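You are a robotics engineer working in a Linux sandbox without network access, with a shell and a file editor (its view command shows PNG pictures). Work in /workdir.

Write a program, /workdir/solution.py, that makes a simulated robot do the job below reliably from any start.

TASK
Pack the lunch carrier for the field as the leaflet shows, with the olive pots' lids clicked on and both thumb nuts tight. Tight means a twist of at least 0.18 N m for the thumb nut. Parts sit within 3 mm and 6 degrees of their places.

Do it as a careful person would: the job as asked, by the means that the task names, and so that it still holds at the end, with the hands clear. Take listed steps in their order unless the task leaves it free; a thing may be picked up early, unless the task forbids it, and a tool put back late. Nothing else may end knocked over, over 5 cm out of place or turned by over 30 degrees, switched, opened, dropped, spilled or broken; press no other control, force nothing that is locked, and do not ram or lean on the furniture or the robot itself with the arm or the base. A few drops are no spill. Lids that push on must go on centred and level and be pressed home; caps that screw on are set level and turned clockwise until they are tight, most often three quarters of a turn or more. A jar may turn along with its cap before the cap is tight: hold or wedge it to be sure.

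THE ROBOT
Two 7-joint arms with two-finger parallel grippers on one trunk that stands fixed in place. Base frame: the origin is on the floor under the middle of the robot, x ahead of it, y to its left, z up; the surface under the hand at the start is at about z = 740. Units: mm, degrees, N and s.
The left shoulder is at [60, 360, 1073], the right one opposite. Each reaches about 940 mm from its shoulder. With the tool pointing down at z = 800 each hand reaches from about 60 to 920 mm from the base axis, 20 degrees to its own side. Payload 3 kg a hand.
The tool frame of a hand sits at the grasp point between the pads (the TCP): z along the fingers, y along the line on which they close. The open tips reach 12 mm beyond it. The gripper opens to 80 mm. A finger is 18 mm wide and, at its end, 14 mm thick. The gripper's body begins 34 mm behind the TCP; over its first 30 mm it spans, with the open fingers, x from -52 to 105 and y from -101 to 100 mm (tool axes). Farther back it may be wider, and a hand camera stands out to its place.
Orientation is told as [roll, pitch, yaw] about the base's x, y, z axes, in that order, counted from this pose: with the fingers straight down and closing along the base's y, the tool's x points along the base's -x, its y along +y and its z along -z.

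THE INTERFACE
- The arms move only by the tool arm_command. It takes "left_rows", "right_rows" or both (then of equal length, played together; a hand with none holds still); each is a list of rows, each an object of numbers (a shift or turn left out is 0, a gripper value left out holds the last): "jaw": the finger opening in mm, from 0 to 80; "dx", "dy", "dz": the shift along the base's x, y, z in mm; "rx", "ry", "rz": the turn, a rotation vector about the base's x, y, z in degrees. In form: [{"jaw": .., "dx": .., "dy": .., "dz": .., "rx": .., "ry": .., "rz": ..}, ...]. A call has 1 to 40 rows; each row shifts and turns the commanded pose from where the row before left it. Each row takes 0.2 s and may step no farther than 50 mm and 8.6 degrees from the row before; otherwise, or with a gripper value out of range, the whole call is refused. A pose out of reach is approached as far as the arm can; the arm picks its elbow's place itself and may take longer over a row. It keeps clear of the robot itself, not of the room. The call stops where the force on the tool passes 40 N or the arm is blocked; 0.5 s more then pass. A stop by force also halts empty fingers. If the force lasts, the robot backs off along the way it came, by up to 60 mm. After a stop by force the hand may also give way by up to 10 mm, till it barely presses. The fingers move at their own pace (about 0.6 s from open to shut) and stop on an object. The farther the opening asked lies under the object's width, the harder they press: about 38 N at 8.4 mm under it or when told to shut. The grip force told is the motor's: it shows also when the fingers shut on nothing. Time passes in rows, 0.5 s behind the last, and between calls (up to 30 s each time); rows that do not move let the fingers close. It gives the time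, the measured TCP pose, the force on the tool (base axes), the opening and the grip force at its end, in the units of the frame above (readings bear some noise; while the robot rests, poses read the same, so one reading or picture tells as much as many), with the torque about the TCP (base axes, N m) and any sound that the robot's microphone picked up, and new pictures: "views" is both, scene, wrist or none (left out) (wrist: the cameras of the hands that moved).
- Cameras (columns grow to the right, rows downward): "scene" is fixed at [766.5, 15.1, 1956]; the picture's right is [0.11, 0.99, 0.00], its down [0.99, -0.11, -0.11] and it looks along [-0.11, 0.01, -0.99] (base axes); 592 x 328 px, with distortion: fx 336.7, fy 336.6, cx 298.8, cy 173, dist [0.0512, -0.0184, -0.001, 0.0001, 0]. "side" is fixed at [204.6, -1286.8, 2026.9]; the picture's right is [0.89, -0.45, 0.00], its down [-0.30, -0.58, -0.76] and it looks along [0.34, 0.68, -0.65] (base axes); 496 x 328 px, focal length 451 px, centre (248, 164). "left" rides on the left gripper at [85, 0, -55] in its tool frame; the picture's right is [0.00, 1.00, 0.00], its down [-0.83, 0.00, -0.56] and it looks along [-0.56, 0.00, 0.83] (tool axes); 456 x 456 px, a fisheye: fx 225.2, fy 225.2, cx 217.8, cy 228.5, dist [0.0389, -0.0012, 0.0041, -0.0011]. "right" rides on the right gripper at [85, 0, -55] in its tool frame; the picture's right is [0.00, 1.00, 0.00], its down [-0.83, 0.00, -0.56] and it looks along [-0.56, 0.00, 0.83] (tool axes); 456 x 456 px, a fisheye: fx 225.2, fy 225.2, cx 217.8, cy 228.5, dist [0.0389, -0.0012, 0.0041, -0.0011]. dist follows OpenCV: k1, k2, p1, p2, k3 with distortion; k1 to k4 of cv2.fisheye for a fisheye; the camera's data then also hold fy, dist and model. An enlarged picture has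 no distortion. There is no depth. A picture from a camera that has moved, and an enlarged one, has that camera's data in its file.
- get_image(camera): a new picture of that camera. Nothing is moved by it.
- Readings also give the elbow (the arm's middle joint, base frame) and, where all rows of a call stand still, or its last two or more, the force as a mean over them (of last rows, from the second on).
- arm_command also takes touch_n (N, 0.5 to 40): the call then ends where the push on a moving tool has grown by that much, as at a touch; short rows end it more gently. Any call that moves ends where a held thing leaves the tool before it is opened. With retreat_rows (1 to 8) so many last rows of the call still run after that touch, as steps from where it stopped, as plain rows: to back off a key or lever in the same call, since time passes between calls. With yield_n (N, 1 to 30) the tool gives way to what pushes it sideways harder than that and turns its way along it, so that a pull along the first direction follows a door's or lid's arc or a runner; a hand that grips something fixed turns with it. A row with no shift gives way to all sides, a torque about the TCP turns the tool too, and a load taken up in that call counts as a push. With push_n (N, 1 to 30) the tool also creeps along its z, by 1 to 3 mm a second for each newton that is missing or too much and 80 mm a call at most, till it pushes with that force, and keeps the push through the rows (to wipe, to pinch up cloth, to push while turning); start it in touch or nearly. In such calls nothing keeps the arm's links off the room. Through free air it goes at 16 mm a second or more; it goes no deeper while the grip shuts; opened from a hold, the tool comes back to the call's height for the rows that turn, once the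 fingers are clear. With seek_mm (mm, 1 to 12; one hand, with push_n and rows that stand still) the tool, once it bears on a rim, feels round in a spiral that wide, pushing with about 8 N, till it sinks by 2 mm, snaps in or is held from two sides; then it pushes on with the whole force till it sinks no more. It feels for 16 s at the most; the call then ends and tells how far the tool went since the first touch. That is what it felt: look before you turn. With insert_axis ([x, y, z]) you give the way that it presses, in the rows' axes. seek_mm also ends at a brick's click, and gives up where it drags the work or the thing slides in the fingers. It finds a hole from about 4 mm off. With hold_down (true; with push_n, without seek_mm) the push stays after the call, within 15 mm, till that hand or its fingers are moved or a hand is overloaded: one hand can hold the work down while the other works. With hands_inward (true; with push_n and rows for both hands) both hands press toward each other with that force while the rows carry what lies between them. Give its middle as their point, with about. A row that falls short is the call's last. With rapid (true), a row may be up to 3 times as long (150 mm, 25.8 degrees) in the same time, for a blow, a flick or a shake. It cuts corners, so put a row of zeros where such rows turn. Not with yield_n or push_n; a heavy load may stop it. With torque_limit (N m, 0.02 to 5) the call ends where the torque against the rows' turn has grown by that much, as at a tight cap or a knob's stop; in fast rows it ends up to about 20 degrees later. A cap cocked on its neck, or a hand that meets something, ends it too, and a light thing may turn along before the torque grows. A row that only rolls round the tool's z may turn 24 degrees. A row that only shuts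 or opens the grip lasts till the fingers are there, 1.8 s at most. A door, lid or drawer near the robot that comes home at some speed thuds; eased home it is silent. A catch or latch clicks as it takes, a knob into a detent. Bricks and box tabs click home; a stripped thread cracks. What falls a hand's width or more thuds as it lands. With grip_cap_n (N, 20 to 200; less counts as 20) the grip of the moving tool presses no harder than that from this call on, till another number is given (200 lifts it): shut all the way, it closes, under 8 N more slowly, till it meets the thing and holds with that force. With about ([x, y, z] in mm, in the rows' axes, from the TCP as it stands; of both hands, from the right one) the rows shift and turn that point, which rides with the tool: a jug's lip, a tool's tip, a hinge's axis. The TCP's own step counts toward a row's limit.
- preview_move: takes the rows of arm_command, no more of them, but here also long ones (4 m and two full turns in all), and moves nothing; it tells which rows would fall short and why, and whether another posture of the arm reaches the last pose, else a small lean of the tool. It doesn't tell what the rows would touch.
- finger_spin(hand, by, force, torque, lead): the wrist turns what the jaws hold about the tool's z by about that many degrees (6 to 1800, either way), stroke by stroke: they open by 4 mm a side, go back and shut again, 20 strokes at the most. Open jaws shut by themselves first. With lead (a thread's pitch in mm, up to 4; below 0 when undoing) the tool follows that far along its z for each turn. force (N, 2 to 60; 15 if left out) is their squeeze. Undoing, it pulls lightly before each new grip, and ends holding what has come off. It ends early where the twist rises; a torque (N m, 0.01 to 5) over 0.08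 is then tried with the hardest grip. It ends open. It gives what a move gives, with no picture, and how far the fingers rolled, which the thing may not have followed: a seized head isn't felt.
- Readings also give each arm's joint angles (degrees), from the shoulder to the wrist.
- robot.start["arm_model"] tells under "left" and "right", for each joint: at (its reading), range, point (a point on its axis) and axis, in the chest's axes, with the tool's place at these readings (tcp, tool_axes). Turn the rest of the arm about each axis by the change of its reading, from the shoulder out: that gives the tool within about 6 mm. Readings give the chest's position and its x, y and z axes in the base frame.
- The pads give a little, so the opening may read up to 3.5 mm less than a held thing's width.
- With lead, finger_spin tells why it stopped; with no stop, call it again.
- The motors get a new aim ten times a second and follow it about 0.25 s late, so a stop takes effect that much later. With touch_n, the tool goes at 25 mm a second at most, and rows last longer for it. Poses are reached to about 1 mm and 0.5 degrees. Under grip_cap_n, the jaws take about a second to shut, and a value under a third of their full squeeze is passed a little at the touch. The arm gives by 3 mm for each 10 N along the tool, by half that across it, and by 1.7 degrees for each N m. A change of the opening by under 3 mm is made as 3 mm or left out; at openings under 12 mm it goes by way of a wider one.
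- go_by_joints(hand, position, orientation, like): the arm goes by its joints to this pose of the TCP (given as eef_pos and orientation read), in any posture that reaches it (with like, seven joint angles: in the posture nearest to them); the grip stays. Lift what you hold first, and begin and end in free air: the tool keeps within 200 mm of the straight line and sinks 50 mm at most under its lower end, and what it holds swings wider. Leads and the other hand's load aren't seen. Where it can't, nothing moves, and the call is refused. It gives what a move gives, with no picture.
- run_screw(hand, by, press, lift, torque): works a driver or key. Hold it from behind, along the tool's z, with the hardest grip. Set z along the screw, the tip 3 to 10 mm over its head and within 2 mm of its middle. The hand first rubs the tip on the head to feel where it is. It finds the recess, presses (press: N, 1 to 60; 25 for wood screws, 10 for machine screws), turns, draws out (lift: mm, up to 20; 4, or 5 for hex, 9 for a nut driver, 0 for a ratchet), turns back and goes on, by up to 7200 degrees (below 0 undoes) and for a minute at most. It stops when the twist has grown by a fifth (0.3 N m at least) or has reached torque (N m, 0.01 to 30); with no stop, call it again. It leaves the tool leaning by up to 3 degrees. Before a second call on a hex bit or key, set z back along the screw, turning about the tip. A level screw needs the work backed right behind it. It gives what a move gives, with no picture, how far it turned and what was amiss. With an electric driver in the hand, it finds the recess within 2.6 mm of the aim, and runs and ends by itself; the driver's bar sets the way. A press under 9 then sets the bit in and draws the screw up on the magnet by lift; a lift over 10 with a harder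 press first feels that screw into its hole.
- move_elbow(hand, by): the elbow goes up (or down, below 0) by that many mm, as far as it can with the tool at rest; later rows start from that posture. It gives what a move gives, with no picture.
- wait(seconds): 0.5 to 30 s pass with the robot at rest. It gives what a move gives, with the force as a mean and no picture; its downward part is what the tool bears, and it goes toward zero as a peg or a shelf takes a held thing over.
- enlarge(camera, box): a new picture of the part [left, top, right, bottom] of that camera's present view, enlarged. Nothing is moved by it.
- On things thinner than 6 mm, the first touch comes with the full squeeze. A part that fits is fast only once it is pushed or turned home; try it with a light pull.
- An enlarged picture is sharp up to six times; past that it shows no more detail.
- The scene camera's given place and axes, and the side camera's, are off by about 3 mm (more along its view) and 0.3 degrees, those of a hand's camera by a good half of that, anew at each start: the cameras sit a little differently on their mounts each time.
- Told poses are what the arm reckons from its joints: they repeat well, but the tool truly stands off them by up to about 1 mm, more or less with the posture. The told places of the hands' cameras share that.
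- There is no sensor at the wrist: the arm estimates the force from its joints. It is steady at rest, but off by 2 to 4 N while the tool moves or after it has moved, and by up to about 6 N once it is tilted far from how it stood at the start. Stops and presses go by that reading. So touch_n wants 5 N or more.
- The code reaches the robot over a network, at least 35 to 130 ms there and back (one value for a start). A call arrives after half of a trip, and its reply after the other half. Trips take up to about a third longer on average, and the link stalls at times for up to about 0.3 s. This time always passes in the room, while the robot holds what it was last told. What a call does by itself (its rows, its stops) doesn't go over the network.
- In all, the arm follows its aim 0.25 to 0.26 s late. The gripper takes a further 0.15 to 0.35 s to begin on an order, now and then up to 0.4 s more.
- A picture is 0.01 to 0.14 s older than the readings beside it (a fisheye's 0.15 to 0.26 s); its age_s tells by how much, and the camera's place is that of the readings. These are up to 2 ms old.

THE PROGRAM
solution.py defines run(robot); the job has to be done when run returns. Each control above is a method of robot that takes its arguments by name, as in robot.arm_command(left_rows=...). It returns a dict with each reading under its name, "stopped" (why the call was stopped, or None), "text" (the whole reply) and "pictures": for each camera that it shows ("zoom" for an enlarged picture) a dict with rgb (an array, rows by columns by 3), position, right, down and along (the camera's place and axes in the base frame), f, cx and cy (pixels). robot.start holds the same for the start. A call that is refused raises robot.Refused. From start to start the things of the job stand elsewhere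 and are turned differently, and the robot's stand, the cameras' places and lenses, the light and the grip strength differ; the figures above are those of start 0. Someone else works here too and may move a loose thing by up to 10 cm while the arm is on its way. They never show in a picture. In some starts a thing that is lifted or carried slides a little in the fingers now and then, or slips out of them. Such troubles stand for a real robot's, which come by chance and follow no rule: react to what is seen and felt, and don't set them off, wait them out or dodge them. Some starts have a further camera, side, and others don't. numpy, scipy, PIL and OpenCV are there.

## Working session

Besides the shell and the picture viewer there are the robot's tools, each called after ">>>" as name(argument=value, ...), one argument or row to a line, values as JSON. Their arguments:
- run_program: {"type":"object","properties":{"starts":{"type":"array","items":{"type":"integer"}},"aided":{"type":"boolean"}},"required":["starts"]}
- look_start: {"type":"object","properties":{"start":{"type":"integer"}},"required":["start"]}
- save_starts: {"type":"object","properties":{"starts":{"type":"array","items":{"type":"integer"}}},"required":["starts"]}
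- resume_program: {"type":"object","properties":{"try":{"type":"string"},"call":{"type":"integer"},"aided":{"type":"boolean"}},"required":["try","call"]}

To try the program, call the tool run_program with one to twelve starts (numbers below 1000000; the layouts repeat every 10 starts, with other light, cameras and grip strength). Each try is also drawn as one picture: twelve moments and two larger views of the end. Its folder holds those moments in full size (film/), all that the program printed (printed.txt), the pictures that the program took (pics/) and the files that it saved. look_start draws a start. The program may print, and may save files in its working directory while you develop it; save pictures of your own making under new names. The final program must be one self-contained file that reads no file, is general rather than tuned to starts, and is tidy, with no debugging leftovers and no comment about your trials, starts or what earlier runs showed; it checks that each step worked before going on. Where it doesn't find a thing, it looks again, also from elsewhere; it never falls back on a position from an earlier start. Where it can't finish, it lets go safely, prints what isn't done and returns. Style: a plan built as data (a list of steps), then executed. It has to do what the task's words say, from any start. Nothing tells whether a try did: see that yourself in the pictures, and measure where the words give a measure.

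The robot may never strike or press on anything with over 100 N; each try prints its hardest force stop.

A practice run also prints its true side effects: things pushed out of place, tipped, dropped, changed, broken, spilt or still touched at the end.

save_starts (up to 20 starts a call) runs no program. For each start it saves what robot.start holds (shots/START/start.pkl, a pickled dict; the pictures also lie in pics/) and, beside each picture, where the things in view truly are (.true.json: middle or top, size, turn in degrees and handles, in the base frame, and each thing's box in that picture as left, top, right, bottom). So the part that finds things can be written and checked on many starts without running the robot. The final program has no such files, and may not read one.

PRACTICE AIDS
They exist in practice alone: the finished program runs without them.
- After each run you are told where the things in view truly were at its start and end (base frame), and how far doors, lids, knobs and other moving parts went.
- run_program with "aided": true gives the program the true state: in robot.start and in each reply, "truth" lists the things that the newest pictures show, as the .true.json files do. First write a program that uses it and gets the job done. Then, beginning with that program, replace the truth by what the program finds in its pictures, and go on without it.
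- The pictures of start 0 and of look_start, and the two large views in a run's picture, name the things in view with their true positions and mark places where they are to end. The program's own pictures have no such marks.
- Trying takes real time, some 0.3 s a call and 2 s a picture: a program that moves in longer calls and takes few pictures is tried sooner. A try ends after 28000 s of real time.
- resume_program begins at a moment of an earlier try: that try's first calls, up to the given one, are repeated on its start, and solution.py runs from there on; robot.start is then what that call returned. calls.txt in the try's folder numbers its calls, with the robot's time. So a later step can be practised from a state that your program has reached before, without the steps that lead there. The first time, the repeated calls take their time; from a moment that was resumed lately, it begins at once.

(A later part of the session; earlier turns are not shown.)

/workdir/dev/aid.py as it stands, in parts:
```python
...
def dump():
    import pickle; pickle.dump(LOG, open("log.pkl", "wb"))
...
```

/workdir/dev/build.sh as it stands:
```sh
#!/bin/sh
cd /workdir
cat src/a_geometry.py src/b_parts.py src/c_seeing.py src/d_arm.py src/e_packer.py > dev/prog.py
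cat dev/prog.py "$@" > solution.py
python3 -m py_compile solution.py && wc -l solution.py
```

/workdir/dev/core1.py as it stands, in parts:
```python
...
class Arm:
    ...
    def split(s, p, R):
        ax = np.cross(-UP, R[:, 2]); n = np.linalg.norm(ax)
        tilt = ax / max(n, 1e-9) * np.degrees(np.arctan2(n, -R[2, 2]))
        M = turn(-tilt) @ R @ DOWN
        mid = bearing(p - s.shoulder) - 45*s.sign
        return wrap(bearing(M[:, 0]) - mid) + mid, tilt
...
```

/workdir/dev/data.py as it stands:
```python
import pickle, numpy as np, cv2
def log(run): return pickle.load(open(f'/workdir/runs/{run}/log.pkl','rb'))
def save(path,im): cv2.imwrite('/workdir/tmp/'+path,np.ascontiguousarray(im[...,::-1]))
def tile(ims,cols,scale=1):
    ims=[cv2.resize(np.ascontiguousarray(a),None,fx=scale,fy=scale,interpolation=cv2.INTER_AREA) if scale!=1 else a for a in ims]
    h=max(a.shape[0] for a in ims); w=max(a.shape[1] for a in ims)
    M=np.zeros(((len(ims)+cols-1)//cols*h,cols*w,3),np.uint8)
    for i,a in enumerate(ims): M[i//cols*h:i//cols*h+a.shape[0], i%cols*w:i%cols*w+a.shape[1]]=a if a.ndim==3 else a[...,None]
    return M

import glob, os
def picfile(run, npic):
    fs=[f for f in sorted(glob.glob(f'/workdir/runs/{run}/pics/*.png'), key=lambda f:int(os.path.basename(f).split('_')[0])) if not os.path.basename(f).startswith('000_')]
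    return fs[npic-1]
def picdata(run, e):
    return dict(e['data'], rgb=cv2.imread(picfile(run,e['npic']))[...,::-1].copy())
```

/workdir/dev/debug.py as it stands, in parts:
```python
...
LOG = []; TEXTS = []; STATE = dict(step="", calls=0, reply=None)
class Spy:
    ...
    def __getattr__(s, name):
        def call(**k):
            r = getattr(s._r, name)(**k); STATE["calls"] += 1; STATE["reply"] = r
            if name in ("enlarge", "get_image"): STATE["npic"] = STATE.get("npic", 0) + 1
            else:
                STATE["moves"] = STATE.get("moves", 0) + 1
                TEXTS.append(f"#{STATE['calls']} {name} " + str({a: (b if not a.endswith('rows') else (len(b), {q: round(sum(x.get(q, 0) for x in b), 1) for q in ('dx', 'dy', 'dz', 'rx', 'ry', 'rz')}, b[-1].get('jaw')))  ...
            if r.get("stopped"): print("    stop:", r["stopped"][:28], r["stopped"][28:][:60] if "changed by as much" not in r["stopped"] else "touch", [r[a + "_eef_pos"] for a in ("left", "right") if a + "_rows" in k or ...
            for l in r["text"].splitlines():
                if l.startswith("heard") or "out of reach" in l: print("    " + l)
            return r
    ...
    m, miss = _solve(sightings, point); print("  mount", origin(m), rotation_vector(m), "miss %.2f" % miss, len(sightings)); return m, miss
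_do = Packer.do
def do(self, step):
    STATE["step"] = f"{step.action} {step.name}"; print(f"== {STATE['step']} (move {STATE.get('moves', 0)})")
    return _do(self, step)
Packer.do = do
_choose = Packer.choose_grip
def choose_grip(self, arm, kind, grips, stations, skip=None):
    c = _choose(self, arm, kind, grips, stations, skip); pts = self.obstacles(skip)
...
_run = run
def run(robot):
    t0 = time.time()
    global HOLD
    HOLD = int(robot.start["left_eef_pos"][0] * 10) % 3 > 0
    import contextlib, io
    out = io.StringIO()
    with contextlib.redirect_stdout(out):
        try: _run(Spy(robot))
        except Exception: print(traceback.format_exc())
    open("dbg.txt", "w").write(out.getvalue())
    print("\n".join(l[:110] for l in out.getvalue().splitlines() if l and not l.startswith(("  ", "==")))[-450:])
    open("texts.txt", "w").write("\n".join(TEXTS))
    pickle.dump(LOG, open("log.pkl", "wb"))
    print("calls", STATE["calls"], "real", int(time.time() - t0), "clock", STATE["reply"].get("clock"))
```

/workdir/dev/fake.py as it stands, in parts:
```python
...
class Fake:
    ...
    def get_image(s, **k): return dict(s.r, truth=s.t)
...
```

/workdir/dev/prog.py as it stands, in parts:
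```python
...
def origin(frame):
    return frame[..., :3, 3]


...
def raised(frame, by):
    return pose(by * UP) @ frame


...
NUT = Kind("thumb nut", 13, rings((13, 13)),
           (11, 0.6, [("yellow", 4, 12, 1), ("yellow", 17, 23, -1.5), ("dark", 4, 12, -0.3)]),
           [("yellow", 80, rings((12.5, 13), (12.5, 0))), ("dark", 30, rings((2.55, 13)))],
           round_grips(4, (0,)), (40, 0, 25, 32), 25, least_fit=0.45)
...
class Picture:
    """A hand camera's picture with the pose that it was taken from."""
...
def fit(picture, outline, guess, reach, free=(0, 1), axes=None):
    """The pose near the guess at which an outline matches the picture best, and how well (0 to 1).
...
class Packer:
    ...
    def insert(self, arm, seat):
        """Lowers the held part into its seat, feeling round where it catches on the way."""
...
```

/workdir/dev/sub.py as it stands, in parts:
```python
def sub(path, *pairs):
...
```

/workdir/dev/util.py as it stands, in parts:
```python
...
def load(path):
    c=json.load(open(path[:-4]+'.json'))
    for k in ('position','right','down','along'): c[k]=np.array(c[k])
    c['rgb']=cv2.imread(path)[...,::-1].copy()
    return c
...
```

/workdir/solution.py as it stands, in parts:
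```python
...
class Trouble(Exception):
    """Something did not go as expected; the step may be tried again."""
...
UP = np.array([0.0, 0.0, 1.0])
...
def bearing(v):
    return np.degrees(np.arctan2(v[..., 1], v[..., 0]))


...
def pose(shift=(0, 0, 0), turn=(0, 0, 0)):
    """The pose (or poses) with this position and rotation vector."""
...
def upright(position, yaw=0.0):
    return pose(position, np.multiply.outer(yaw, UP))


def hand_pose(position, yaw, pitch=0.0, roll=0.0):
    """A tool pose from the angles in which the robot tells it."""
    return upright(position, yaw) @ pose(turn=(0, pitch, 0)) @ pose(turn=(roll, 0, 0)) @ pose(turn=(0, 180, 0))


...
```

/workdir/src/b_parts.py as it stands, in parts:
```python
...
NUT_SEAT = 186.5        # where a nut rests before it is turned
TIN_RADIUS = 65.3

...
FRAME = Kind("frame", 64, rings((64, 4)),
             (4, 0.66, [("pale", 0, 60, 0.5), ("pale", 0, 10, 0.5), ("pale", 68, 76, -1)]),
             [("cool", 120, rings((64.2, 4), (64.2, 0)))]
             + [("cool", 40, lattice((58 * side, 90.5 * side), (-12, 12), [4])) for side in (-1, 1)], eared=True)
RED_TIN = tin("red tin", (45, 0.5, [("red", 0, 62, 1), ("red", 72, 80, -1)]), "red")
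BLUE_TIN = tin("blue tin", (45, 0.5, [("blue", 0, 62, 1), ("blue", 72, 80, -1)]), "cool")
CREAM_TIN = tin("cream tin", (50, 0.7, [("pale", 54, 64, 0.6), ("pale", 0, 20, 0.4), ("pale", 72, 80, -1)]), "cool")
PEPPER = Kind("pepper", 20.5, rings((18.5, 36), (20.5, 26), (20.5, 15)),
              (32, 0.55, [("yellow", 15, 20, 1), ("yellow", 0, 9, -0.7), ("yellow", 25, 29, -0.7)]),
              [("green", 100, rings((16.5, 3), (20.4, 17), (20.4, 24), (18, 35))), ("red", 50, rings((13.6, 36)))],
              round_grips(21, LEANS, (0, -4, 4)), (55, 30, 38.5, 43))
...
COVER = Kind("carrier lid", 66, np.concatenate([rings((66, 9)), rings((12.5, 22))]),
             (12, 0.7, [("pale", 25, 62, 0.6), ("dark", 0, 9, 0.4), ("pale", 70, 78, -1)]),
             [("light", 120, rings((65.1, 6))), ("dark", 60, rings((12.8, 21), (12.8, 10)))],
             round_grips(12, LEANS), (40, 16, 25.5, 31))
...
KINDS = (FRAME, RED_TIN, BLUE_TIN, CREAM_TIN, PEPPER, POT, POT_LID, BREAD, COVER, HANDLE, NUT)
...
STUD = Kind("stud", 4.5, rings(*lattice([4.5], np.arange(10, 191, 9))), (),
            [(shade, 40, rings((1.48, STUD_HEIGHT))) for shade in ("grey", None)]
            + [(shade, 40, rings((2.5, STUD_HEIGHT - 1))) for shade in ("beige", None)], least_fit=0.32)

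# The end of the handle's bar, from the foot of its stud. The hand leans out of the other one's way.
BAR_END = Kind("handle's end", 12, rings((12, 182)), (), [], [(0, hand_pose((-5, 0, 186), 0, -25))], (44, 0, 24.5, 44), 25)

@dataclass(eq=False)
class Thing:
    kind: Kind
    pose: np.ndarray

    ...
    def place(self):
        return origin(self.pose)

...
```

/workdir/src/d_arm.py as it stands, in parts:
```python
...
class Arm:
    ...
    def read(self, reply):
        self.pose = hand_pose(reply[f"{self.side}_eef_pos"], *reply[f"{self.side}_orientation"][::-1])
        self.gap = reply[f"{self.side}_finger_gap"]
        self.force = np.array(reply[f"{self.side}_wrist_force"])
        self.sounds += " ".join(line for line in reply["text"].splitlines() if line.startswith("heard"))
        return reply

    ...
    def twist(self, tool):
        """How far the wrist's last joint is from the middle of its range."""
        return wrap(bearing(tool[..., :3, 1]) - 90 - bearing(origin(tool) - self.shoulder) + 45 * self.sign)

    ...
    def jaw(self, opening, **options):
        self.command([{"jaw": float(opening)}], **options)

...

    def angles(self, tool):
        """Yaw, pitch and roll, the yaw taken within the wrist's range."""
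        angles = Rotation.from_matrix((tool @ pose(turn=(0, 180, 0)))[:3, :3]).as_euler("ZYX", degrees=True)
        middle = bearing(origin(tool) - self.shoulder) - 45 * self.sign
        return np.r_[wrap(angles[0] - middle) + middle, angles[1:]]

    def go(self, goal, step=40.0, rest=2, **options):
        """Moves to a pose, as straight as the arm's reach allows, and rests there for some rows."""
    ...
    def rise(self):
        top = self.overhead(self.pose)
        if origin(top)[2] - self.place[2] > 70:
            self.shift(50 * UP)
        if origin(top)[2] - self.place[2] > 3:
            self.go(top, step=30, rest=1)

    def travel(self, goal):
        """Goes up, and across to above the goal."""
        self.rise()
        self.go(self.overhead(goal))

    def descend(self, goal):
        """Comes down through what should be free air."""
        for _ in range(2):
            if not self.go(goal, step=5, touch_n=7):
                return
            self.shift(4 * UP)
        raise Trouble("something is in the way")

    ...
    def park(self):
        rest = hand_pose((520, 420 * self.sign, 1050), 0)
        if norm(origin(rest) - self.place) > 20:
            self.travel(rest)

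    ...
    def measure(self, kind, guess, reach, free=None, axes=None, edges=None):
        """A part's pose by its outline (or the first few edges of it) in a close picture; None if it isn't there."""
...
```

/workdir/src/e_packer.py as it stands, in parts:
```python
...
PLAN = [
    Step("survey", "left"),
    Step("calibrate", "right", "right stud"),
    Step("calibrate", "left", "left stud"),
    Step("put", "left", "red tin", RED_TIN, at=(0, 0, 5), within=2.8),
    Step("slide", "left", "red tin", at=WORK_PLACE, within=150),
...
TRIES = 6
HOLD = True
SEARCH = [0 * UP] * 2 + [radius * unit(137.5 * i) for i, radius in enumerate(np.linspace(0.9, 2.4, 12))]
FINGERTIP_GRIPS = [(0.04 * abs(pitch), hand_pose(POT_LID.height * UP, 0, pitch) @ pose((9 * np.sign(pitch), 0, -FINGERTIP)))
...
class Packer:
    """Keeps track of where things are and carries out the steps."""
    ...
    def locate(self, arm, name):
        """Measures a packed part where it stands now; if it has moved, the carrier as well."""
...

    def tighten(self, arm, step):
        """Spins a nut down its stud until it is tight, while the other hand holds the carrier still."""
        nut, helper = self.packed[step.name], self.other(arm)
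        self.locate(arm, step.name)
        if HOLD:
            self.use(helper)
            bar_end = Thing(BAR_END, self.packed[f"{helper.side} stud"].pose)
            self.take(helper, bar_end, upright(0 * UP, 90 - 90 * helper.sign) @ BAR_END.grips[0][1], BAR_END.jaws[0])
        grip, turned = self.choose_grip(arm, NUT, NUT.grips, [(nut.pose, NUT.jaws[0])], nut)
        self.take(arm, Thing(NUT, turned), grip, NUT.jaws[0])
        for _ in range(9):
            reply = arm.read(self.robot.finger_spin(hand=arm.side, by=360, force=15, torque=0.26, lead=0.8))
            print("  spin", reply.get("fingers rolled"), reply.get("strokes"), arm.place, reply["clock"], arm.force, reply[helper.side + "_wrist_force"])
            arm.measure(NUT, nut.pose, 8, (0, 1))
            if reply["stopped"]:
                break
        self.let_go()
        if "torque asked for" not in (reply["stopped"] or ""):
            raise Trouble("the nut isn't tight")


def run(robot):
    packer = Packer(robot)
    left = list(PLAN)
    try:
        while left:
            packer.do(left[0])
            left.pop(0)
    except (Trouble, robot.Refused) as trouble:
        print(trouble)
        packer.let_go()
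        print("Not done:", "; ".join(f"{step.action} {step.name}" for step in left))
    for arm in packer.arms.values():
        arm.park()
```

View /workdir/tmp/m.png

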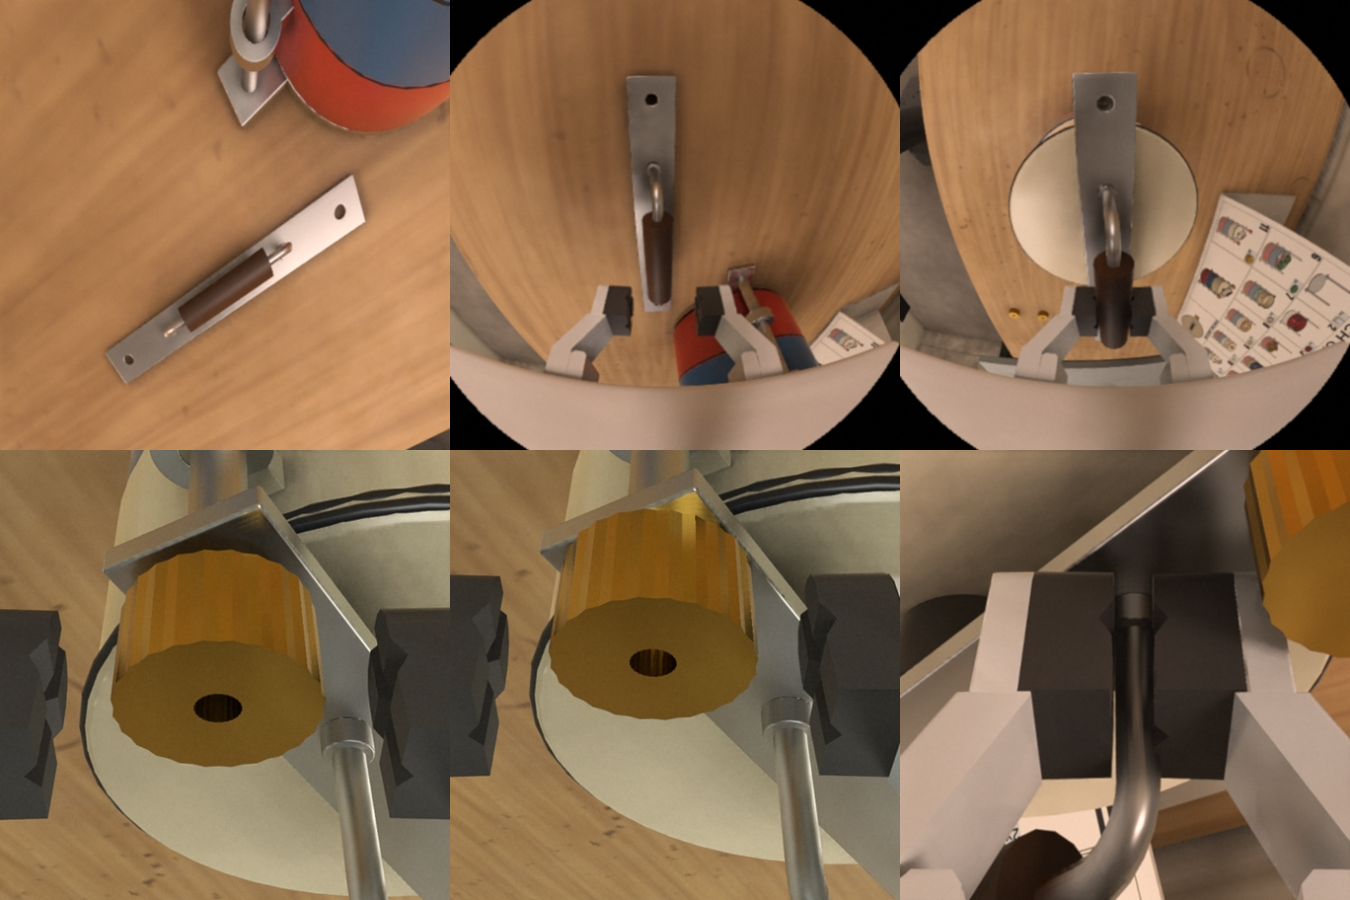

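```bash
cd /workdir && grep -n "mount" runs/024_start21/dbg.txt; sed -n 592,602p runs/024_start21/calls.txt | cut -c1-150; cat dev/sub.py; cat > tmp/h.py <<'E'
import sys; sys.path.insert(0,'/workdir/dev')
from data import *; from prog import *
np.set_printoptions(precision=2, suppress=True, linewidth=200)
for run,ps in (('024_start21',range(159,166)),('024_start22',range(161,168)),('024_start26',range(155,162)),):
    L={e['npic']:e for e in log(run)}
    for n in ps:
        e=L[n]; P=Picture(picdata(run,e),e['camera'])
        f,s=fit(P,NUT.outline,raised(e['guess'],-2),6,(0,1,2))
        print(run,n,origin(f),round(s,2))
E
python3 tmp/h.py
```

```text
17:  mount [ 0.36 -1.13  0.73] [0.15 0.08 0.08] miss 0.19 9
29:  mount [ 0.43 -0.56  2.89] [-0.08  0.02 -0.02] miss 0.25 9
592 1105.7 s arm_command
593 1108.3 s arm_command
594 1108.3 s enlarge
595 1109.7 s arm_command
596 1109.8 s enlarge
597 1112.2 s arm_command
598 1113.2 s arm_command
599 1114.8 s arm_command
600 1117.1 s arm_command
601 1119.4 s arm_command
602 1148.0 s finger_spin
def sub(path, *pairs):
    path='/workdir/src/'+path if '/' not in path else path
    s=open(path).read()
    for a,b in pairs:
        if isinstance(a,tuple):
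            i=s.index(a[0]); j=s.index(a[1],i) if a[1] else len(s); s=s[:i]+b+s[j:]
        else:
            assert s.count(a)==1, (s.count(a), a)
            s=s.replace(a,b)
    open(path,'w').write(s)
024_start21 159 [786.52 -72.7  924.93] 0.81
024_start21 160 [786.67 -72.99 924.26] 0.8
024_start21 161 [786.52 -73.51 923.48] 0.81
024_start21 162 [786.38 -73.38 922.61] 0.81
024_start21 163 [786.79 -73.97 921.52] 0.79
024_start21 164 [787.06 -75.75 920.64] 0.79
024_start21 165 [786.58 -75.97 920.96] 0.79
024_start22 161 [776.46 -76.1  924.6 ] 0.8
024_start22 162 [776.68 -76.59 923.89] 0.8
024_start22 163 [777.06 -76.77 923.15] 0.8
024_start22 164 [777.44 -76.61 921.72] 0.8
024_start22 165 [777.39 -76.87 921.26] 0.81
024_start22 166 [777.71 -76.9  920.15] 0.78
024_start22 167 [777.84 -77.4  920.55] 0.73
024_start26 155 [777.   -74.43 925.25] 0.8
024_start26 156 [775.87 -75.2  924.46] 0.79
024_start26 157 [775.81 -75.63 923.45] 0.81
024_start26 158 [776.09 -75.55 922.59] 0.81
024_start26 159 [776.25 -75.62 921.76] 0.81
024_start26 160 [775.97 -75.62 920.98] 0.8
024_start26 161 [775.5  -75.55 920.79] 0.81
```

```bash
cd /workdir/dev && python3 - <<'E'
from sub import sub
sub('d_arm.py',
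('''    def angles(self, tool):''','''    def spin(self, by, torque):
        """Grips, turns clockwise in one stroke and opens; tells whether the twist rose to this torque."""
        stopped = self.read(self.robot.finger_spin(hand=self.side, by=by, force=15, torque=torque, lead=THREAD))["stopped"]
        if stopped and "twist" not in stopped:
            raise Trouble(stopped)
        return bool(stopped)

    def angles(self, tool):'''),
('''        rest = hand_pose((520, 420 * self.sign, 1050), 0)''','''        rest = hand_pose((670, 480 * self.sign, 1060), 0)'''))
sub('b_parts.py',
('''TIN_RADIUS = 65.3''','''THREAD = 0.8            # its pitch
TIN_RADIUS = 65.3'''),
(('''# The end of the handle's bar''','''

@dataclass(eq=False)
class Thing'''),''))
sub('e_packer.py',
('HOLD = True\n','TORQUE = 0.26       # N m, well over the 0.18 that counts as tight\n'),
(('    def tighten(self','\n\ndef run(robot)'),'''    def tighten(self, arm, step):
        """Spins a nut down its stud until it is tight, in strokes that keep the fingers off the handle's bow."""
        nut = self.packed[step.name]
        self.locate(arm, step.name)
        bar = bearing(self.packed["frame"].pose[:3, 0])
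        across = min((bar, bar + 180), key=lambda yaw: abs(arm.twist(hand_pose(nut.place, yaw))))

        def hand(turn):
            return hand_pose(nut.place + 16.5 * UP, across + turn)

        def look():
            arm.go(hand(0), rest=3)
            found = arm.measure(NUT, nut.pose, 6, (0, 1, 2))
            if found is None:
                raise Trouble("the nut isn't between the fingers")
            nut.pose = found

        arm.travel(hand(0))
        arm.jaw(NUT.jaws[0])
        arm.descend(hand(0))
        for stroke in range(36):
            if stroke % 3 == 0:
                look()
            arm.go(hand(55))
            if arm.spin(110, 0.07):
                look()
                if arm.spin(30, TORQUE):
                    break
        else:
            raise Trouble("the nut doesn't get tight")
        look()
        arm.rise()
        if nut.place[2] > origin(self.packed["frame"].pose)[2] + NUT_SEAT - 3.5:
            raise Trouble("the nut has stuck above the handle")
'''))
s=open('debug.py').read()
s=s.replace('''    global HOLD
    HOLD = int(robot.start["left_eef_pos"][0] * 10) % 3 > 0
''','')
s=s.replace('''    STATE["step"] = f"{step.action} {step.name}"; print(f"== {STATE['step']} (move {STATE.get('moves', 0)})")
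''','''    STATE["step"] = f"{step.action} {step.name}"; print(f"== {STATE['step']} (call {STATE['calls']})")
    SNAPS.append(dict(call=STATE["calls"], step=STATE["step"], index=[i for i, s in enumerate(PLAN) if s is step][0], state=freeze({k: v for k, v in vars(self).items() if k not in ("robot", "arms")}),
                      arms={a.side: freeze({k: v for k, v in vars(a).items() if k not in ("robot", "lens")}) for a in self.arms.values()}))
''')
s=s.replace('''_do = Packer.do
''','''SNAPS = []; RESUME = None
def freeze(x):
    if isinstance(x, Kind): return ("Kind", x.name)
    if isinstance(x, Step): return ("Step", x.action, x.name)
    if isinstance(x, Thing): return ("Thing", freeze(vars(x)))
    if isinstance(x, np.ndarray): return ("array", x.tolist())
    if isinstance(x, dict): return {k: freeze(v) for k, v in x.items()}
    if isinstance(x, list): return [freeze(v) for v in x]
    return x.item() if isinstance(x, np.generic) else x
def thaw(x):
    if isinstance(x, tuple) and x:
        if x[0] == "Kind": return [k for k in KINDS + (STUD,) if k.name == x[1]][0]
        if x[0] == "Step": return [s for s in PLAN if (s.action, s.name) == x[1:]][0]
        if x[0] == "Thing": return Thing(**thaw(x[1]))
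        if x[0] == "array": return np.array(x[1])
    if isinstance(x, dict): return {k: thaw(v) for k, v in x.items()}
    if isinstance(x, list): return [thaw(v) for v in x]
    return x
_init = Packer.__init__
def init(self, robot):
    if RESUME:
        STATE["calls"] = RESUME["call"]
        pics = {s: robot.get_image(camera=s) for s in ("left", "right")}
        robot.start = dict(pics["right"], pictures={s: p["pictures"][s] for s, p in pics.items()})
    _init(self, robot)
    if RESUME:
        vars(self).update(thaw(RESUME["state"]))
        for s, a in self.arms.items(): vars(a).update(thaw(RESUME["arms"][s])); a.read(robot.start)
        index = [i for i, s in enumerate(PLAN) if f"{s.action} {s.name}" == RESUME["step"]][0]
        self.first = PLAN[index]
Packer.__init__ = init
_do = Packer.do
''')
s=s.replace('''def do(self, step):
''','''def do(self, step):
    if getattr(self, "first", None):
        if step is not self.first: return
        self.first = None
    if STOP_AT == f"{step.action} {step.name}": raise SystemError("stopped as asked")
''').replace("SNAPS = []; RESUME = None","SNAPS = []; RESUME = None; STOP_AT = None")
s=s.replace('''    pickle.dump(LOG, open("log.pkl", "wb"))''','''    pickle.dump(LOG, open("log.pkl", "wb")); pickle.dump(SNAPS, open("snaps.pkl", "wb"))''')
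s=s.replace('''            if r.get("stopped"): print(''','''            if name == "finger_spin": print(f"  #{STATE['calls']} spin {k['by']} {k['torque']} rolled", r.get("fingers rolled"), r.get("strokes"), r[k["hand"] + "_eef_pos"], r[k["hand"] + "_orientation"], r[k["hand"] + "_finger_gap"], r["clock"], r["stopped"])
            elif r.get("stopped"): print(''')
open('debug.py','w').write(s)
open('resume.py','w').write('''"""python3 dev/resume.py RUN 'step' ['stop at step'] -> builds solution.py that resumes there"""
import sys, pickle, os
run, step = sys.argv[1:3]
snap = [s for s in pickle.load(open(f'/workdir/runs/{run}/snaps.pkl', 'rb')) if s['step'] == step][0]
open('/workdir/tmp/resume_state.py', 'w').write(f"\\nRESUME = {snap!r}\\nSTOP_AT = {(sys.argv[3:] or [None])[0]!r}\\n")
os.system('/workdir/dev/build.sh dev/debug.py tmp/resume_state.py ' + ' '.join(sys.argv[4:]))
print('try runs/' + run, 'call', snap['call'])
''')
E
cd /workdir && dev/build.sh dev/debug.py && cat > tmp/mk.py <<'E'
import sys,pickle; sys.path.insert(0,'/workdir')
from solution import *
F=upright((779,6,740),-85)
packed={"frame":Thing(FRAME,F),"left stud":Thing(STUD,F@pose((-79,0,0))),"right stud":Thing(STUD,F@pose((79,0,0)))}
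for s in PLAN:
    if s.action=='put' and s.name!='left nut': packed[s.name]=Thing(s.kind,packed[s.on].pose@pose(s.at))
loose=[Thing(NUT,upright((607,-344,740)))]
first=[Thing(k,upright((x,y,740))) for k,x,y in ((CREAM_TIN,820,430),(COVER,830,-400),(NUT,607,-344),(PEPPER,590,300),(RED_TIN,870,240),(BLUE_TIN,830,-185))]
arms={'right':dict(mount=pose((0.36,-1.13,0.73),(0.15,0.08,0.08)),floor=975.),'left':dict(mount=pose((0.43,-0.56,2.89),(-0.08,0.02,-0.02)),floor=975.)}
pickle.dump([dict(call=594,step='tighten right nut',state=freeze(dict(packed=packed,loose=loose,first_seen=first,home=np.array([792,15,740.]))),arms=freeze(arms))],open('/workdir/runs/024_start21/snaps.pkl','wb'))
E
python3 tmp/mk.py && python3 dev/resume.py 024_start21 'tighten right nut'
```

```text
1251 solution.py
1254 solution.py
try runs/024_start21 call 594
```

>>> resume_program(
  try="runs/024_start21",
  call=594,
  aided=true,
)

```text
start 21: the program ran to its end; ended at 1108 s after 2 calls; force stops 0; side effects: none; picture: runs/025_start21/film.png
truly, at the start (base frame, mm): carrier frame middle [792.0, 19.0, 835.0], turned -90.0 degrees; red lunch tin middle [891.0, 228.0, 767.0], turned -90.0 degrees; stuffed pepper middle [709.0, 301.0, 759.0], turned -55.0 degrees; stuffed pepper middle [635.0, 285.0, 759.0], turned -104.0 degrees; stuffed pepper middle [582.0, 211.0, 759.0], turned -40.0 degrees; stuffed pepper middle [634.0, 97.0, 759.0], turned -32.0 degrees; blue lunch tin middle [819.0, -190.0, 767.0], turned -90.0 degrees; olive pot middle [635.0, -177.0, 754.0], turned -87.0 degrees; olive pot middle [704.0, -181.0, 754.0], turned -94.0 degrees; cream lunch tin middle [806.0, 446.0, 767.0], turned 20.0 degrees; sesame bread ring middle [646.0, -71.0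, 752.0], turned -86.0 degrees; carrier lid middle [854.0, -396.0, 751.0], turned -79.0 degrees; carrier handle middle [700.0, 140.0, 761.0], turned -90.0 degrees; olive pot lid middle [611.0, -271.0, 745.0], turned -55.0 degrees; olive pot lid middle [703.0, -259.0, 745.0], turned -94.0 degrees; thumb nut middle [607.0, -344.0, 746.0], turned -110.0 degrees
truly, at the end (base frame, mm): carrier frame middle [779.0, 6.0, 835.0], turned -85.0 degrees; red lunch tin middle [779.0, 6.0, 772.0], turned -85.0 degrees; stuffed pepper middle [755.0, -23.0, 771.0], turned -80.0 degrees; stuffed pepper middle [750.0, 28.0, 771.0], turned -124.0 degrees; stuffed pepper middle [802.0, 35.0, 771.0], turned -50.0 degrees; stuffed pepper middle [807.0, -17.0, 771.0], turned -31.0 degrees; blue lunch tin middle [779.0, 6.0, 822.0], turned -85.0 degrees; olive pot middle [782.0, -25.0, 816.0], turned -77.0 degrees; olive pot middle [776.0, 36.0, 816.0], turned -29.0 degrees; cream lunch tin middle [780.0, 6.0, 872.0], turned -85.0 degrees; sesame bread ring middle [780.0, 6.0, 864.0], turned -86.0 degrees; carrier lid middle [781.0, 6.0, 906.0], turned -38.0 degrees; carrier handle middle [779.0, 6.0, 938.0], turned -85.0 degrees; olive pot lid middle [782.0, -25.0, 828.0], turned -40.0 degrees; olive pot lid middle [776.0, 36.0, 828.0], turned -73.0 degrees; thumb nut middle [607.0, -344.0, 746.0], turned -110.0 degrees
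Traceback (most recent call last):
KeyError: 'left_eef_pos'
calls 596 real 1 clock None
```

```bash
cd /workdir && sed -i 's/robot.start = dict(pics\["right"\], pictures=/robot.start = dict(robot.wait(seconds=0.5), pictures=/' dev/debug.py && python3 dev/resume.py 024_start21 'tighten right nut'
```

```text
1254 solution.py
try runs/024_start21 call 594
```

>>> resume_program(
  try="runs/024_start21",
  call=594,
  aided=true,
)

```text
start 21: the program ran to its end; ended at 1975 s after 192 calls; force stops 0; side effects: none; picture: runs/026_start21/film.png
truly, at the start (base frame, mm): carrier frame middle [792.0, 19.0, 835.0], turned -90.0 degrees; red lunch tin middle [891.0, 228.0, 767.0], turned -90.0 degrees; stuffed pepper middle [709.0, 301.0, 759.0], turned -55.0 degrees; stuffed pepper middle [635.0, 285.0, 759.0], turned -104.0 degrees; stuffed pepper middle [582.0, 211.0, 759.0], turned -40.0 degrees; stuffed pepper middle [634.0, 97.0, 759.0], turned -32.0 degrees; blue lunch tin middle [819.0, -190.0, 767.0], turned -90.0 degrees; olive pot middle [635.0, -177.0, 754.0], turned -87.0 degrees; olive pot middle [704.0, -181.0, 754.0], turned -94.0 degrees; cream lunch tin middle [806.0, 446.0, 767.0], turned 20.0 degrees; sesame bread ring middle [646.0, -71.0, 752.0], turned -86.0 degrees; carrier lid middle [854.0, -396.0, 751.0], turned -79.0 degrees; carrier handle middle [700.0, 140.0, 761.0], turned -90.0 degrees; olive pot lid middle [611.0, -271.0, 745.0], turned -55.0 degrees; olive pot lid middle [703.0, -259.0, 745.0], turned -94.0 degrees; thumb nut middle [607.0, -344.0, 746.0], turned -110.0 degrees
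truly, at the end (base frame, mm): carrier frame middle [779.0, 5.0, 835.0], turned -84.0 degrees; red lunch tin middle [779.0, 5.0, 772.0], turned -83.0 degrees; blue lunch tin middle [779.0, 5.0, 822.0], turned -83.0 degrees; cream lunch tin middle [780.0, 5.0, 872.0], turned -83.0 degrees; carrier lid middle [781.0, 6.0, 906.0], turned -37.0 degrees; carrier handle middle [779.0, 5.0, 938.0], turned -84.0 degrees; thumb nut middle [770.0, 84.0, 928.0], turned -134.0 degrees; thumb nut middle [788.0, -73.0, 928.0], turned -130.0 degrees

calls 786 real 1892 clock 1974.9
```

```bash
cd /workdir && grep -v "grip \|lowered\|new \[" runs/026_start21/dbg.txt | sed 's/stop: stopped in row.*touch/touch/; s/yaw [-0-9.]* d \[[^]]*\]//' | cut -c1-170 | awk 'NR<9 || (NR>20 && NR<36) || NR>62'
```

```text
== tighten right nut (call 597)
  #600 p3 fit thumb nut 0.81 at [786.  -73.2 926.5]  | err [ 0.  -0.2  0.5] yaw -92.0 tilt 0 || frame [779.0, 6.0] -85.0
  #605 p4 fit thumb nut 0.82 at [785.8 -72.  925.7]  | err [-0.2  1.  -0.3] yaw -92.0 tilt 0 || frame [779.0, 6.0] -85.0
  #607 spin 110 0.07 rolled 110.0 2 [785.0, -72.7, 942.6] [0.0, 0.1, 39.9] 38.8 1131.7 None
  #609 spin 110 0.07 rolled 110.0 2 [784.3, -74.1, 942.2] [0.3, 0.1, 40.1] 41.4 1145.3 None
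  #611 spin 110 0.07 rolled 110.0 2 [787.5, -72.1, 941.7] [0.2, -0.1, 40.0] 38.8 1158.8 None
  #613 p5 fit thumb nut 0.81 at [786.7 -72.3 924.9]  | err [-0.3  0.7 -1.1] yaw -73.0 tilt 0 || frame [779.0, 5.0] -84.0
  #615 spin 110 0.07 rolled 110.0 3 [786.6, -73.2, 941.5] [-0.1, -0.3, 41.2] 41.4 1183.0 None
  #641 spin 110 0.07 rolled 110.0 3 [788.8, -72.7, 940.2] [0.5, -0.1, 41.3] 41.4 1358.1 None
  #643 spin 110 0.07 rolled 110.0 2 [789.9, -72.0, 938.3] [-0.1, -0.2, 40.3] 38.8 1372.0 None
  #645 p9 fit thumb nut 0.79 at [789.2 -71.8 921.9]  | err [ 0.2  0.2 -1.1] yaw 19.0 tilt 0 || frame [780.0, 6.0] -84.0
  #647 spin 110 0.07 rolled 110.0 3 [789.3, -72.8, 938.8] [-0.3, -0.2, 41.4] 41.4 1396.5 None
  #649 spin 110 0.07 rolled 110.0 3 [789.7, -72.5, 938.4] [0.0, 0.2, 41.4] 38.8 1419.6 None
  #651 spin 110 0.07 rolled 110.0 2 [790.0, -72.4, 937.5] [-0.2, 0.1, 40.1] 41.4 1433.4 None
  #653 p10 fit thumb nut 0.79 at [789.7 -71.6 921. ]  | err [-0.3  0.4 -1. ] yaw 45.0 tilt 0 || frame [781.0, 6.0] -83.0
  #655 spin 110 0.07 rolled 110.0 2 [790.7, -72.0, 937.3] [0.1, 0.0, 40.0] 38.8 1448.9 None
  #657 spin 110 0.07 rolled 39.0 2 [789.8, -72.8, 937.7] [-0.2, 0.1, 134.8] 41.8 1467.8 the twist at the wrist rose to the torque asked for
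  #659 p11 fit thumb nut 0.76 at [789.6 -71.6 920.6]  | err [-0.4  1.4 -1.4] yaw -113.0 tilt 0 || frame [781.0, 6.0] -83.0
  #660 spin 30 0.26 rolled 11.0 2 [789.8, -72.7, 938.0] [0.0, -0.2, 73.2] 39.5 1483.6 the twist at the wrist rose to the torque asked for
  #662 p12 fit thumb nut 0.78 at [789.5 -71.9 920.7]  | err [-0.5  1.1 -1.3] yaw -130.0 tilt 0 || frame [781.0, 6.0] -83.0
== put left nut (call 663)
  #666 p13 fit stud 0.56 at [771.4  84.5 740. ] 
  #670 p15 fit thumb nut 0.74 at [ 606.9 -344.1  740. ]  | err [-0.1 -0.1  0. ] yaw -110.0 tilt 0
  #757 spin 110 0.07 rolled 110.0 2 [770.2, 83.9, 940.0] [0.0, 0.1, -140.0] 38.8 1804.4 None
  #759 p30 fit thumb nut 0.74 at [770.2  83.6 923.4]  | err [ 0.2 -0.4 -0.6] yaw 18.0 tilt 0 || frame [780.0, 5.0] -83.0
  #761 spin 110 0.07 rolled 110.0 3 [769.8, 83.7, 939.7] [0.2, -0.2, -138.8] 41.4 1828.9 None
  #763 spin 110 0.07 rolled 110.0 3 [769.9, 83.8, 939.0] [-0.3, -0.3, -139.3] 39.5 1850.2 None
  #765 spin 110 0.07 rolled 110.0 3 [769.9, 84.0, 940.1] [0.1, 0.3, -138.9] 41.4 1873.0 None
  #767 p31 fit thumb nut 0.81 at [769.7  83.  922.2]  | err [-0.3 -1.  -0.8] yaw 42.0 tilt 0 || frame [779.0, 5.0] -83.0
  #769 spin 110 0.07 rolled 110.0 2 [768.4, 82.9, 938.2] [-0.2, 0.0, -140.2] 38.8 1888.0 None
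  #771 spin 110 0.07 rolled 110.0 2 [768.4, 82.8, 938.5] [-0.1, -0.1, -139.8] 41.4 1901.8 None
  #773 spin 110 0.07 rolled 110.0 2 [768.8, 83.2, 938.3] [-0.1, 0.2, -140.1] 38.8 1916.3 None
  #775 p32 fit thumb nut 0.76 at [769.5  82.4 921. ]  | err [ 0.5 -1.6 -1. ] yaw 62.0 tilt 0 || frame [779.0, 5.0] -83.0
  #777 spin 110 0.07 rolled 110.0 2 [768.4, 83.0, 937.6] [0.0, -0.2, -139.8] 41.4 1931.6 None
  #779 spin 110 0.07 rolled 64.0 3 [769.1, 83.0, 938.0] [-0.1, -0.1, -103.8] 38.8 1951.9 the twist at the wrist rose to the torque asked for
  #781 p33 fit thumb nut 0.74 at [769.3  82.6 920.9]  | err [ 0.3 -0.4 -1.1] yaw -126.0 tilt 0 || frame [779.0, 5.0] -83.0
  #782 spin 30 0.26 rolled 12.0 2 [769.3, 81.4, 937.5] [-0.1, 0.0, -110.5] 41.8 1967.5 the twist at the wrist rose to the torque asked for
  #784 p34 fit thumb nut 0.79 at [770.2  83.1 920.6]  | err [ 0.2 -0.9 -1.4] yaw -134.0 tilt 0 || frame [779.0, 5.0] -84.0
```

```bash
cd /workdir && python3 dev/slides.py $(for i in 21 22 23 24 25 26 27 28 29 30; do echo 024_start$i; done) | python3 -c "
import sys,re
for l in sys.stdin:
    m=re.search(r'\[(.*)\] tilt (\d+) dyaw (-?\d+)',l)
    if not m: print(l.rstrip()); continue
    v=[float(x) for x in m[1].split()]
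    if max(map(abs,v))>1.6 or int(m[2])>1 or abs(int(m[3]))>3 and 'tin' in l: print(l.rstrip())
"; for s in 21 22 23 24 25 26 27 28 29 30; do echo "== $s"; grep -v "^  \|^==" runs/024_start$s/dbg.txt | grep -v "tighten\|Not done" | cut -c1-100 | uniq -c; done
```

```text
024_start21
024_start22
024_start23
024_start24
024_start25
024_start26
024_start27
024_start28
024_start29
  pot lid      p137 [ 1.  -1.9  0.1] tilt 0 dyaw 0
024_start30
== 21
      1 put red tin: the red tin has been moved
== 22
      1 put red tin: the red tin has been moved
== 23
      1 put far right pepper: the pepper has been moved
== 24
      1 put right nut: the thumb nut has left the fingers
      2 put left nut: the thumb nut has left the fingers
== 25
      6 put handle: there is no room to handle the handle
      1 gave up on: put handle
== 26
      1 put left nut: the thumb nut has been moved
== 27
      1 put right pot's lid: the pot lid has been moved
== 28
      1 put red tin: the red tin has left the fingers
      1 put red tin: no red tin is to be found
      4 put red tin: the right arm doesn't reach [ 800. -120. 1080.]
      1 gave up on: put red tin
== 29
      1 put right pot's lid: the pot lid doesn't go into its seat
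      1 put handle: the handle has left the fingers
      1 put left nut: the thumb nut has left the fingers
== 30
```

```bash
cd /workdir && python3 dev/slides.py 024_start24 024_start29 | cut -c1-60 | paste - - ; for s in 24 29 28; do echo "== $s"; grep -B4 -A7 "has left the fingers" runs/024_start$s/dbg.txt | grep -v "  grip \|stud" | sed 's/stop: stopped in row.*touch/touch/; s/yaw [-0-9.]* d \[[^]]*\]//; s/the commanded pose is now t//' | cut -c1-170; done
```

```text
024_start24	  red tin      p32 [-0.2  0.  -0.2] tilt 1 dyaw 0
  pepper       p45 [ 0.2 -0.1 -0.5] tilt 1 dyaw 1	  pepper       p53 [-0.1  0.5 -0.4] tilt 0 dyaw -1
  pepper       p61 [-0.2  0.1  0.2] tilt 0 dyaw -1	  pepper       p69 [ 0.4 -0.1  0.1] tilt 0 dyaw -3
  blue tin     p78 [-0.2 -0.2  0.6] tilt 1 dyaw 0	  olive pot    p85 [ 0.   0.6 -0. ] tilt 0 dyaw 0
  olive pot    p93 [-0.5 -0.2 -0.4] tilt 0 dyaw -1	  pot lid      p101 [-0.7 -0.8 -0.3] tilt 0 dyaw 0
  pot lid      p108 [0.2 0.2 0.9] tilt 0 dyaw 2	  cream tin    p116 [-0.8 -0.4 -0. ] tilt 0 dyaw 0
  bread        p127 [ 0.1 -0.  -0.6] tilt 0 dyaw 1	  bread        p134 [-0.2  0.4 -0.9] tilt 0 dyaw -0
  carrier lid  p142 [ 0.2  0.6 -0.2] tilt 0 dyaw 0	  handle       p150 [ 0.2 -0.6 -0.1] tilt 0 dyaw 0
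  thumb nut    p166 [ 0.2 -0.4  0.1] tilt 0 dyaw -0	024_start29
  red tin      p32 [ 0.2 -0.3  0.1] tilt 1 dyaw 0	  pepper       p45 [-0.3 -0.5  0.1] tilt 0 dyaw 0
  pepper       p53 [ 0.2  0.3 -0.1] tilt 0 dyaw -1	  pepper       p61 [-0.6  0.5  0.4] tilt 0 dyaw -0
  pepper       p69 [ 0.4  0.2 -0.5] tilt 0 dyaw 0	  blue tin     p78 [ 0.6 -0.   0.5] tilt 1 dyaw -0
  olive pot    p86 [ 0.4  0.2 -0.2] tilt 0 dyaw 0	  olive pot    p94 [ 0.4 -0.1  0.2] tilt 0 dyaw -0
  pot lid      p102 [-0.6 -0.1 -0.2] tilt 0 dyaw 0	  pot lid      p112 [ 0.3 -0.9 -0.4] tilt 1 dyaw 5
  pot lid      p137 [ 1.  -1.9  0.1] tilt 0 dyaw 0	  cream tin    p147 [0.5 0.3 0.5] tilt 1 dyaw -0
  bread        p159 [-0.7  0.1  0.5] tilt 0 dyaw 0	  carrier lid  p167 [ 0.1 -0.5 -0. ] tilt 0 dyaw -0
  handle       p185 [-0.2  0.5  0.5] tilt 1 dyaw 0	  thumb nut    p233 [-0.1 -0.2  0.8] tilt 0 dyaw -0
== 24
  #604 p156 fit thumb nut 0.80 at [ 659.5 -352.7  740. ] 
  #610 p157 hand thumb nut 0.81 at [ 659.9 -351.8  739.3] 
    stop: stopped in row 3 (right hand ): the held thing left the tool;  [[688.4, -280.2, 991.4]] [[-0.2, 1.1, -0.7]]
    heard: thud
put right nut: the thumb nut has left the fingers
  #615 p158 fit thumb nut 0.13 at [776.9 -74.1 926.5] 
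  #621 p161 fit thumb nut 0.15 at [766.2 -65.6 926.5] 
  #625 new [('thumb nut', 713, -332)] gone []
  #626 p164 fit thumb nut 0.81 at [ 715.6 -421.6  740. ]  | err [ 0.6 -0.6  0. ] yaw -88.0 tilt 0
--
  #717 p191 hand thumb nut 0.81 at [ 713.2 -331.1  739.3] 
    stop: stopped in row 14 (right han d): the held thing left the tool; the commanded pose is now  [[596.6, 143.6, 991.0]] [[-2.1, -0.2, 0.9]]
    heard: thud
put left nut: the thumb nut has left the fingers
  #728 new [('thumb nut', 679, 78)] gone []
  #736 p198 fit thumb nut 0.76 at [680.4  79.4 740. ] 
  #741 p199 fit thumb nut 0.76 at [680.1  79.6 740. ] 
  #745 p200 hand thumb nut 0.78 at [681.3  78.1 738.5] 
    stop: stopped in row 5 (left hand) : the held thing left the tool; h [[680.6, 79.5, 796.9]] [[-1.2, 2.1, -1.2]]
put left nut: the thumb nut has left the fingers
  #755 new [('thumb nut', 680, 77)] gone []
  #763 p207 fit thumb nut 0.76 at [681.2  78.7 740. ] 
  #768 p208 fit thumb nut 0.77 at [681.1  78.9 740. ] 
  #774 p209 hand thumb nut 0.75 at [682.7  77.3 738.6] 
  #779 p210 hand thumb nut 0.75 at [771.7  59.3 951.1] 
== 29
  #705 p174 fit handle 0.58 at [693.5 163.6 740. ]  | err [-0.5  0.6  0. ] yaw -77.0 tilt 0
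  #708 p175 hand handle 0.30 at [694.1 163.6 745.8]  | err [0.1 0.6 5.8] yaw -77.0 tilt 1
    stop: stopped in row 5 (left hand) : the held thing left the tool; h [[693.8, 163.9, 823.9]] [[-0.2, 0.5, -1.2]]
put handle: the handle has left the fingers
  #723 new [('handle', 690, 161)] gone []
  #728 p183 fit handle 0.78 at [691.3 161.9 740. ]  | err [-0.7 -1.1  0. ] yaw -76.0 tilt 0
  #732 p184 fit handle 0.57 at [690.9 163.  740. ]  | err [-1.1  0.   0. ] yaw -76.0 tilt 0
  #738 p185 hand handle 0.47 at [690.9 162.8 742.2]  | err [-0.1 -0.2  2.2] yaw -76.0 tilt 1
--
  #874 p223 fit thumb nut 0.79 at [578.6 213.9 740. ]  | err [-0.4 -0.1  0. ] yaw -55.0 tilt 0
  #880 p224 hand thumb nut 0.78 at [579.6 213.2 739.4]  | err [ 0.6 -0.8 -0.6] yaw -55.0 tilt 0
    stop: stopped in row 5 (left hand) : the held thing left the tool; h [[579.3, 213.9, 934.2]] [[1.4, -0.7, -1.3]]
    heard: thud
put left nut: the thumb nut has left the fingers
  #895 new [('thumb nut', 578, 213)] gone []
  #898 p231 fit thumb nut 0.79 at [580.2 213.  740. ]  | err [ 0.2 -0.   0. ] yaw -35.0 tilt 0
  #903 p232 fit thumb nut 0.80 at [580.7 212.7 740. ]  | err [ 0.7 -0.3  0. ] yaw -35.0 tilt 0
  #907 p233 hand thumb nut 0.75 at [580.4 211.9 739.7]  | err [ 0.4 -1.1 -0.3] yaw -38.0 tilt 0
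  #912 p234 hand thumb nut 0.81 at [767.4  60.  951.1]  | err [ 0.4 -1.  -0.9] yaw -47.0 tilt 0
== 28
  #70 p31 fit red tin 0.40 at [850.4 239.5 740. ]  | err [0.4 0.5 0. ] yaw -105.0 tilt 0
  #76 p32 hand red tin 0.47 at [850.8 239.1 739.3]  | err [-0.2  0.1 -0.7] yaw -104.0 tilt 0
  #81 p33 hand red tin 0.42 at [809.8  21.3 890.7]  | err [-0.2  0.3  0.7] yaw -89.0 tilt 1
    stop: stopped in row 3 (left hand) : the held thing left the tool; h [[752.1, 44.9, 939.7]] [[1.4, -1.1, -0.4]]
put red tin: the red tin has left the fingers
  #87 p34 fit red tin 0.04 at [820.9  29.7 745. ]  | err [10.9  9.7  5. ] yaw -90.0 tilt 0
  #93 p37 fit red tin 0.08 at [798.3  31.9 745. ]  | err [-11.7  11.9   5. ] yaw -90.0 tilt 0
  #107 new [('bread', 852, -73)] gone []
```

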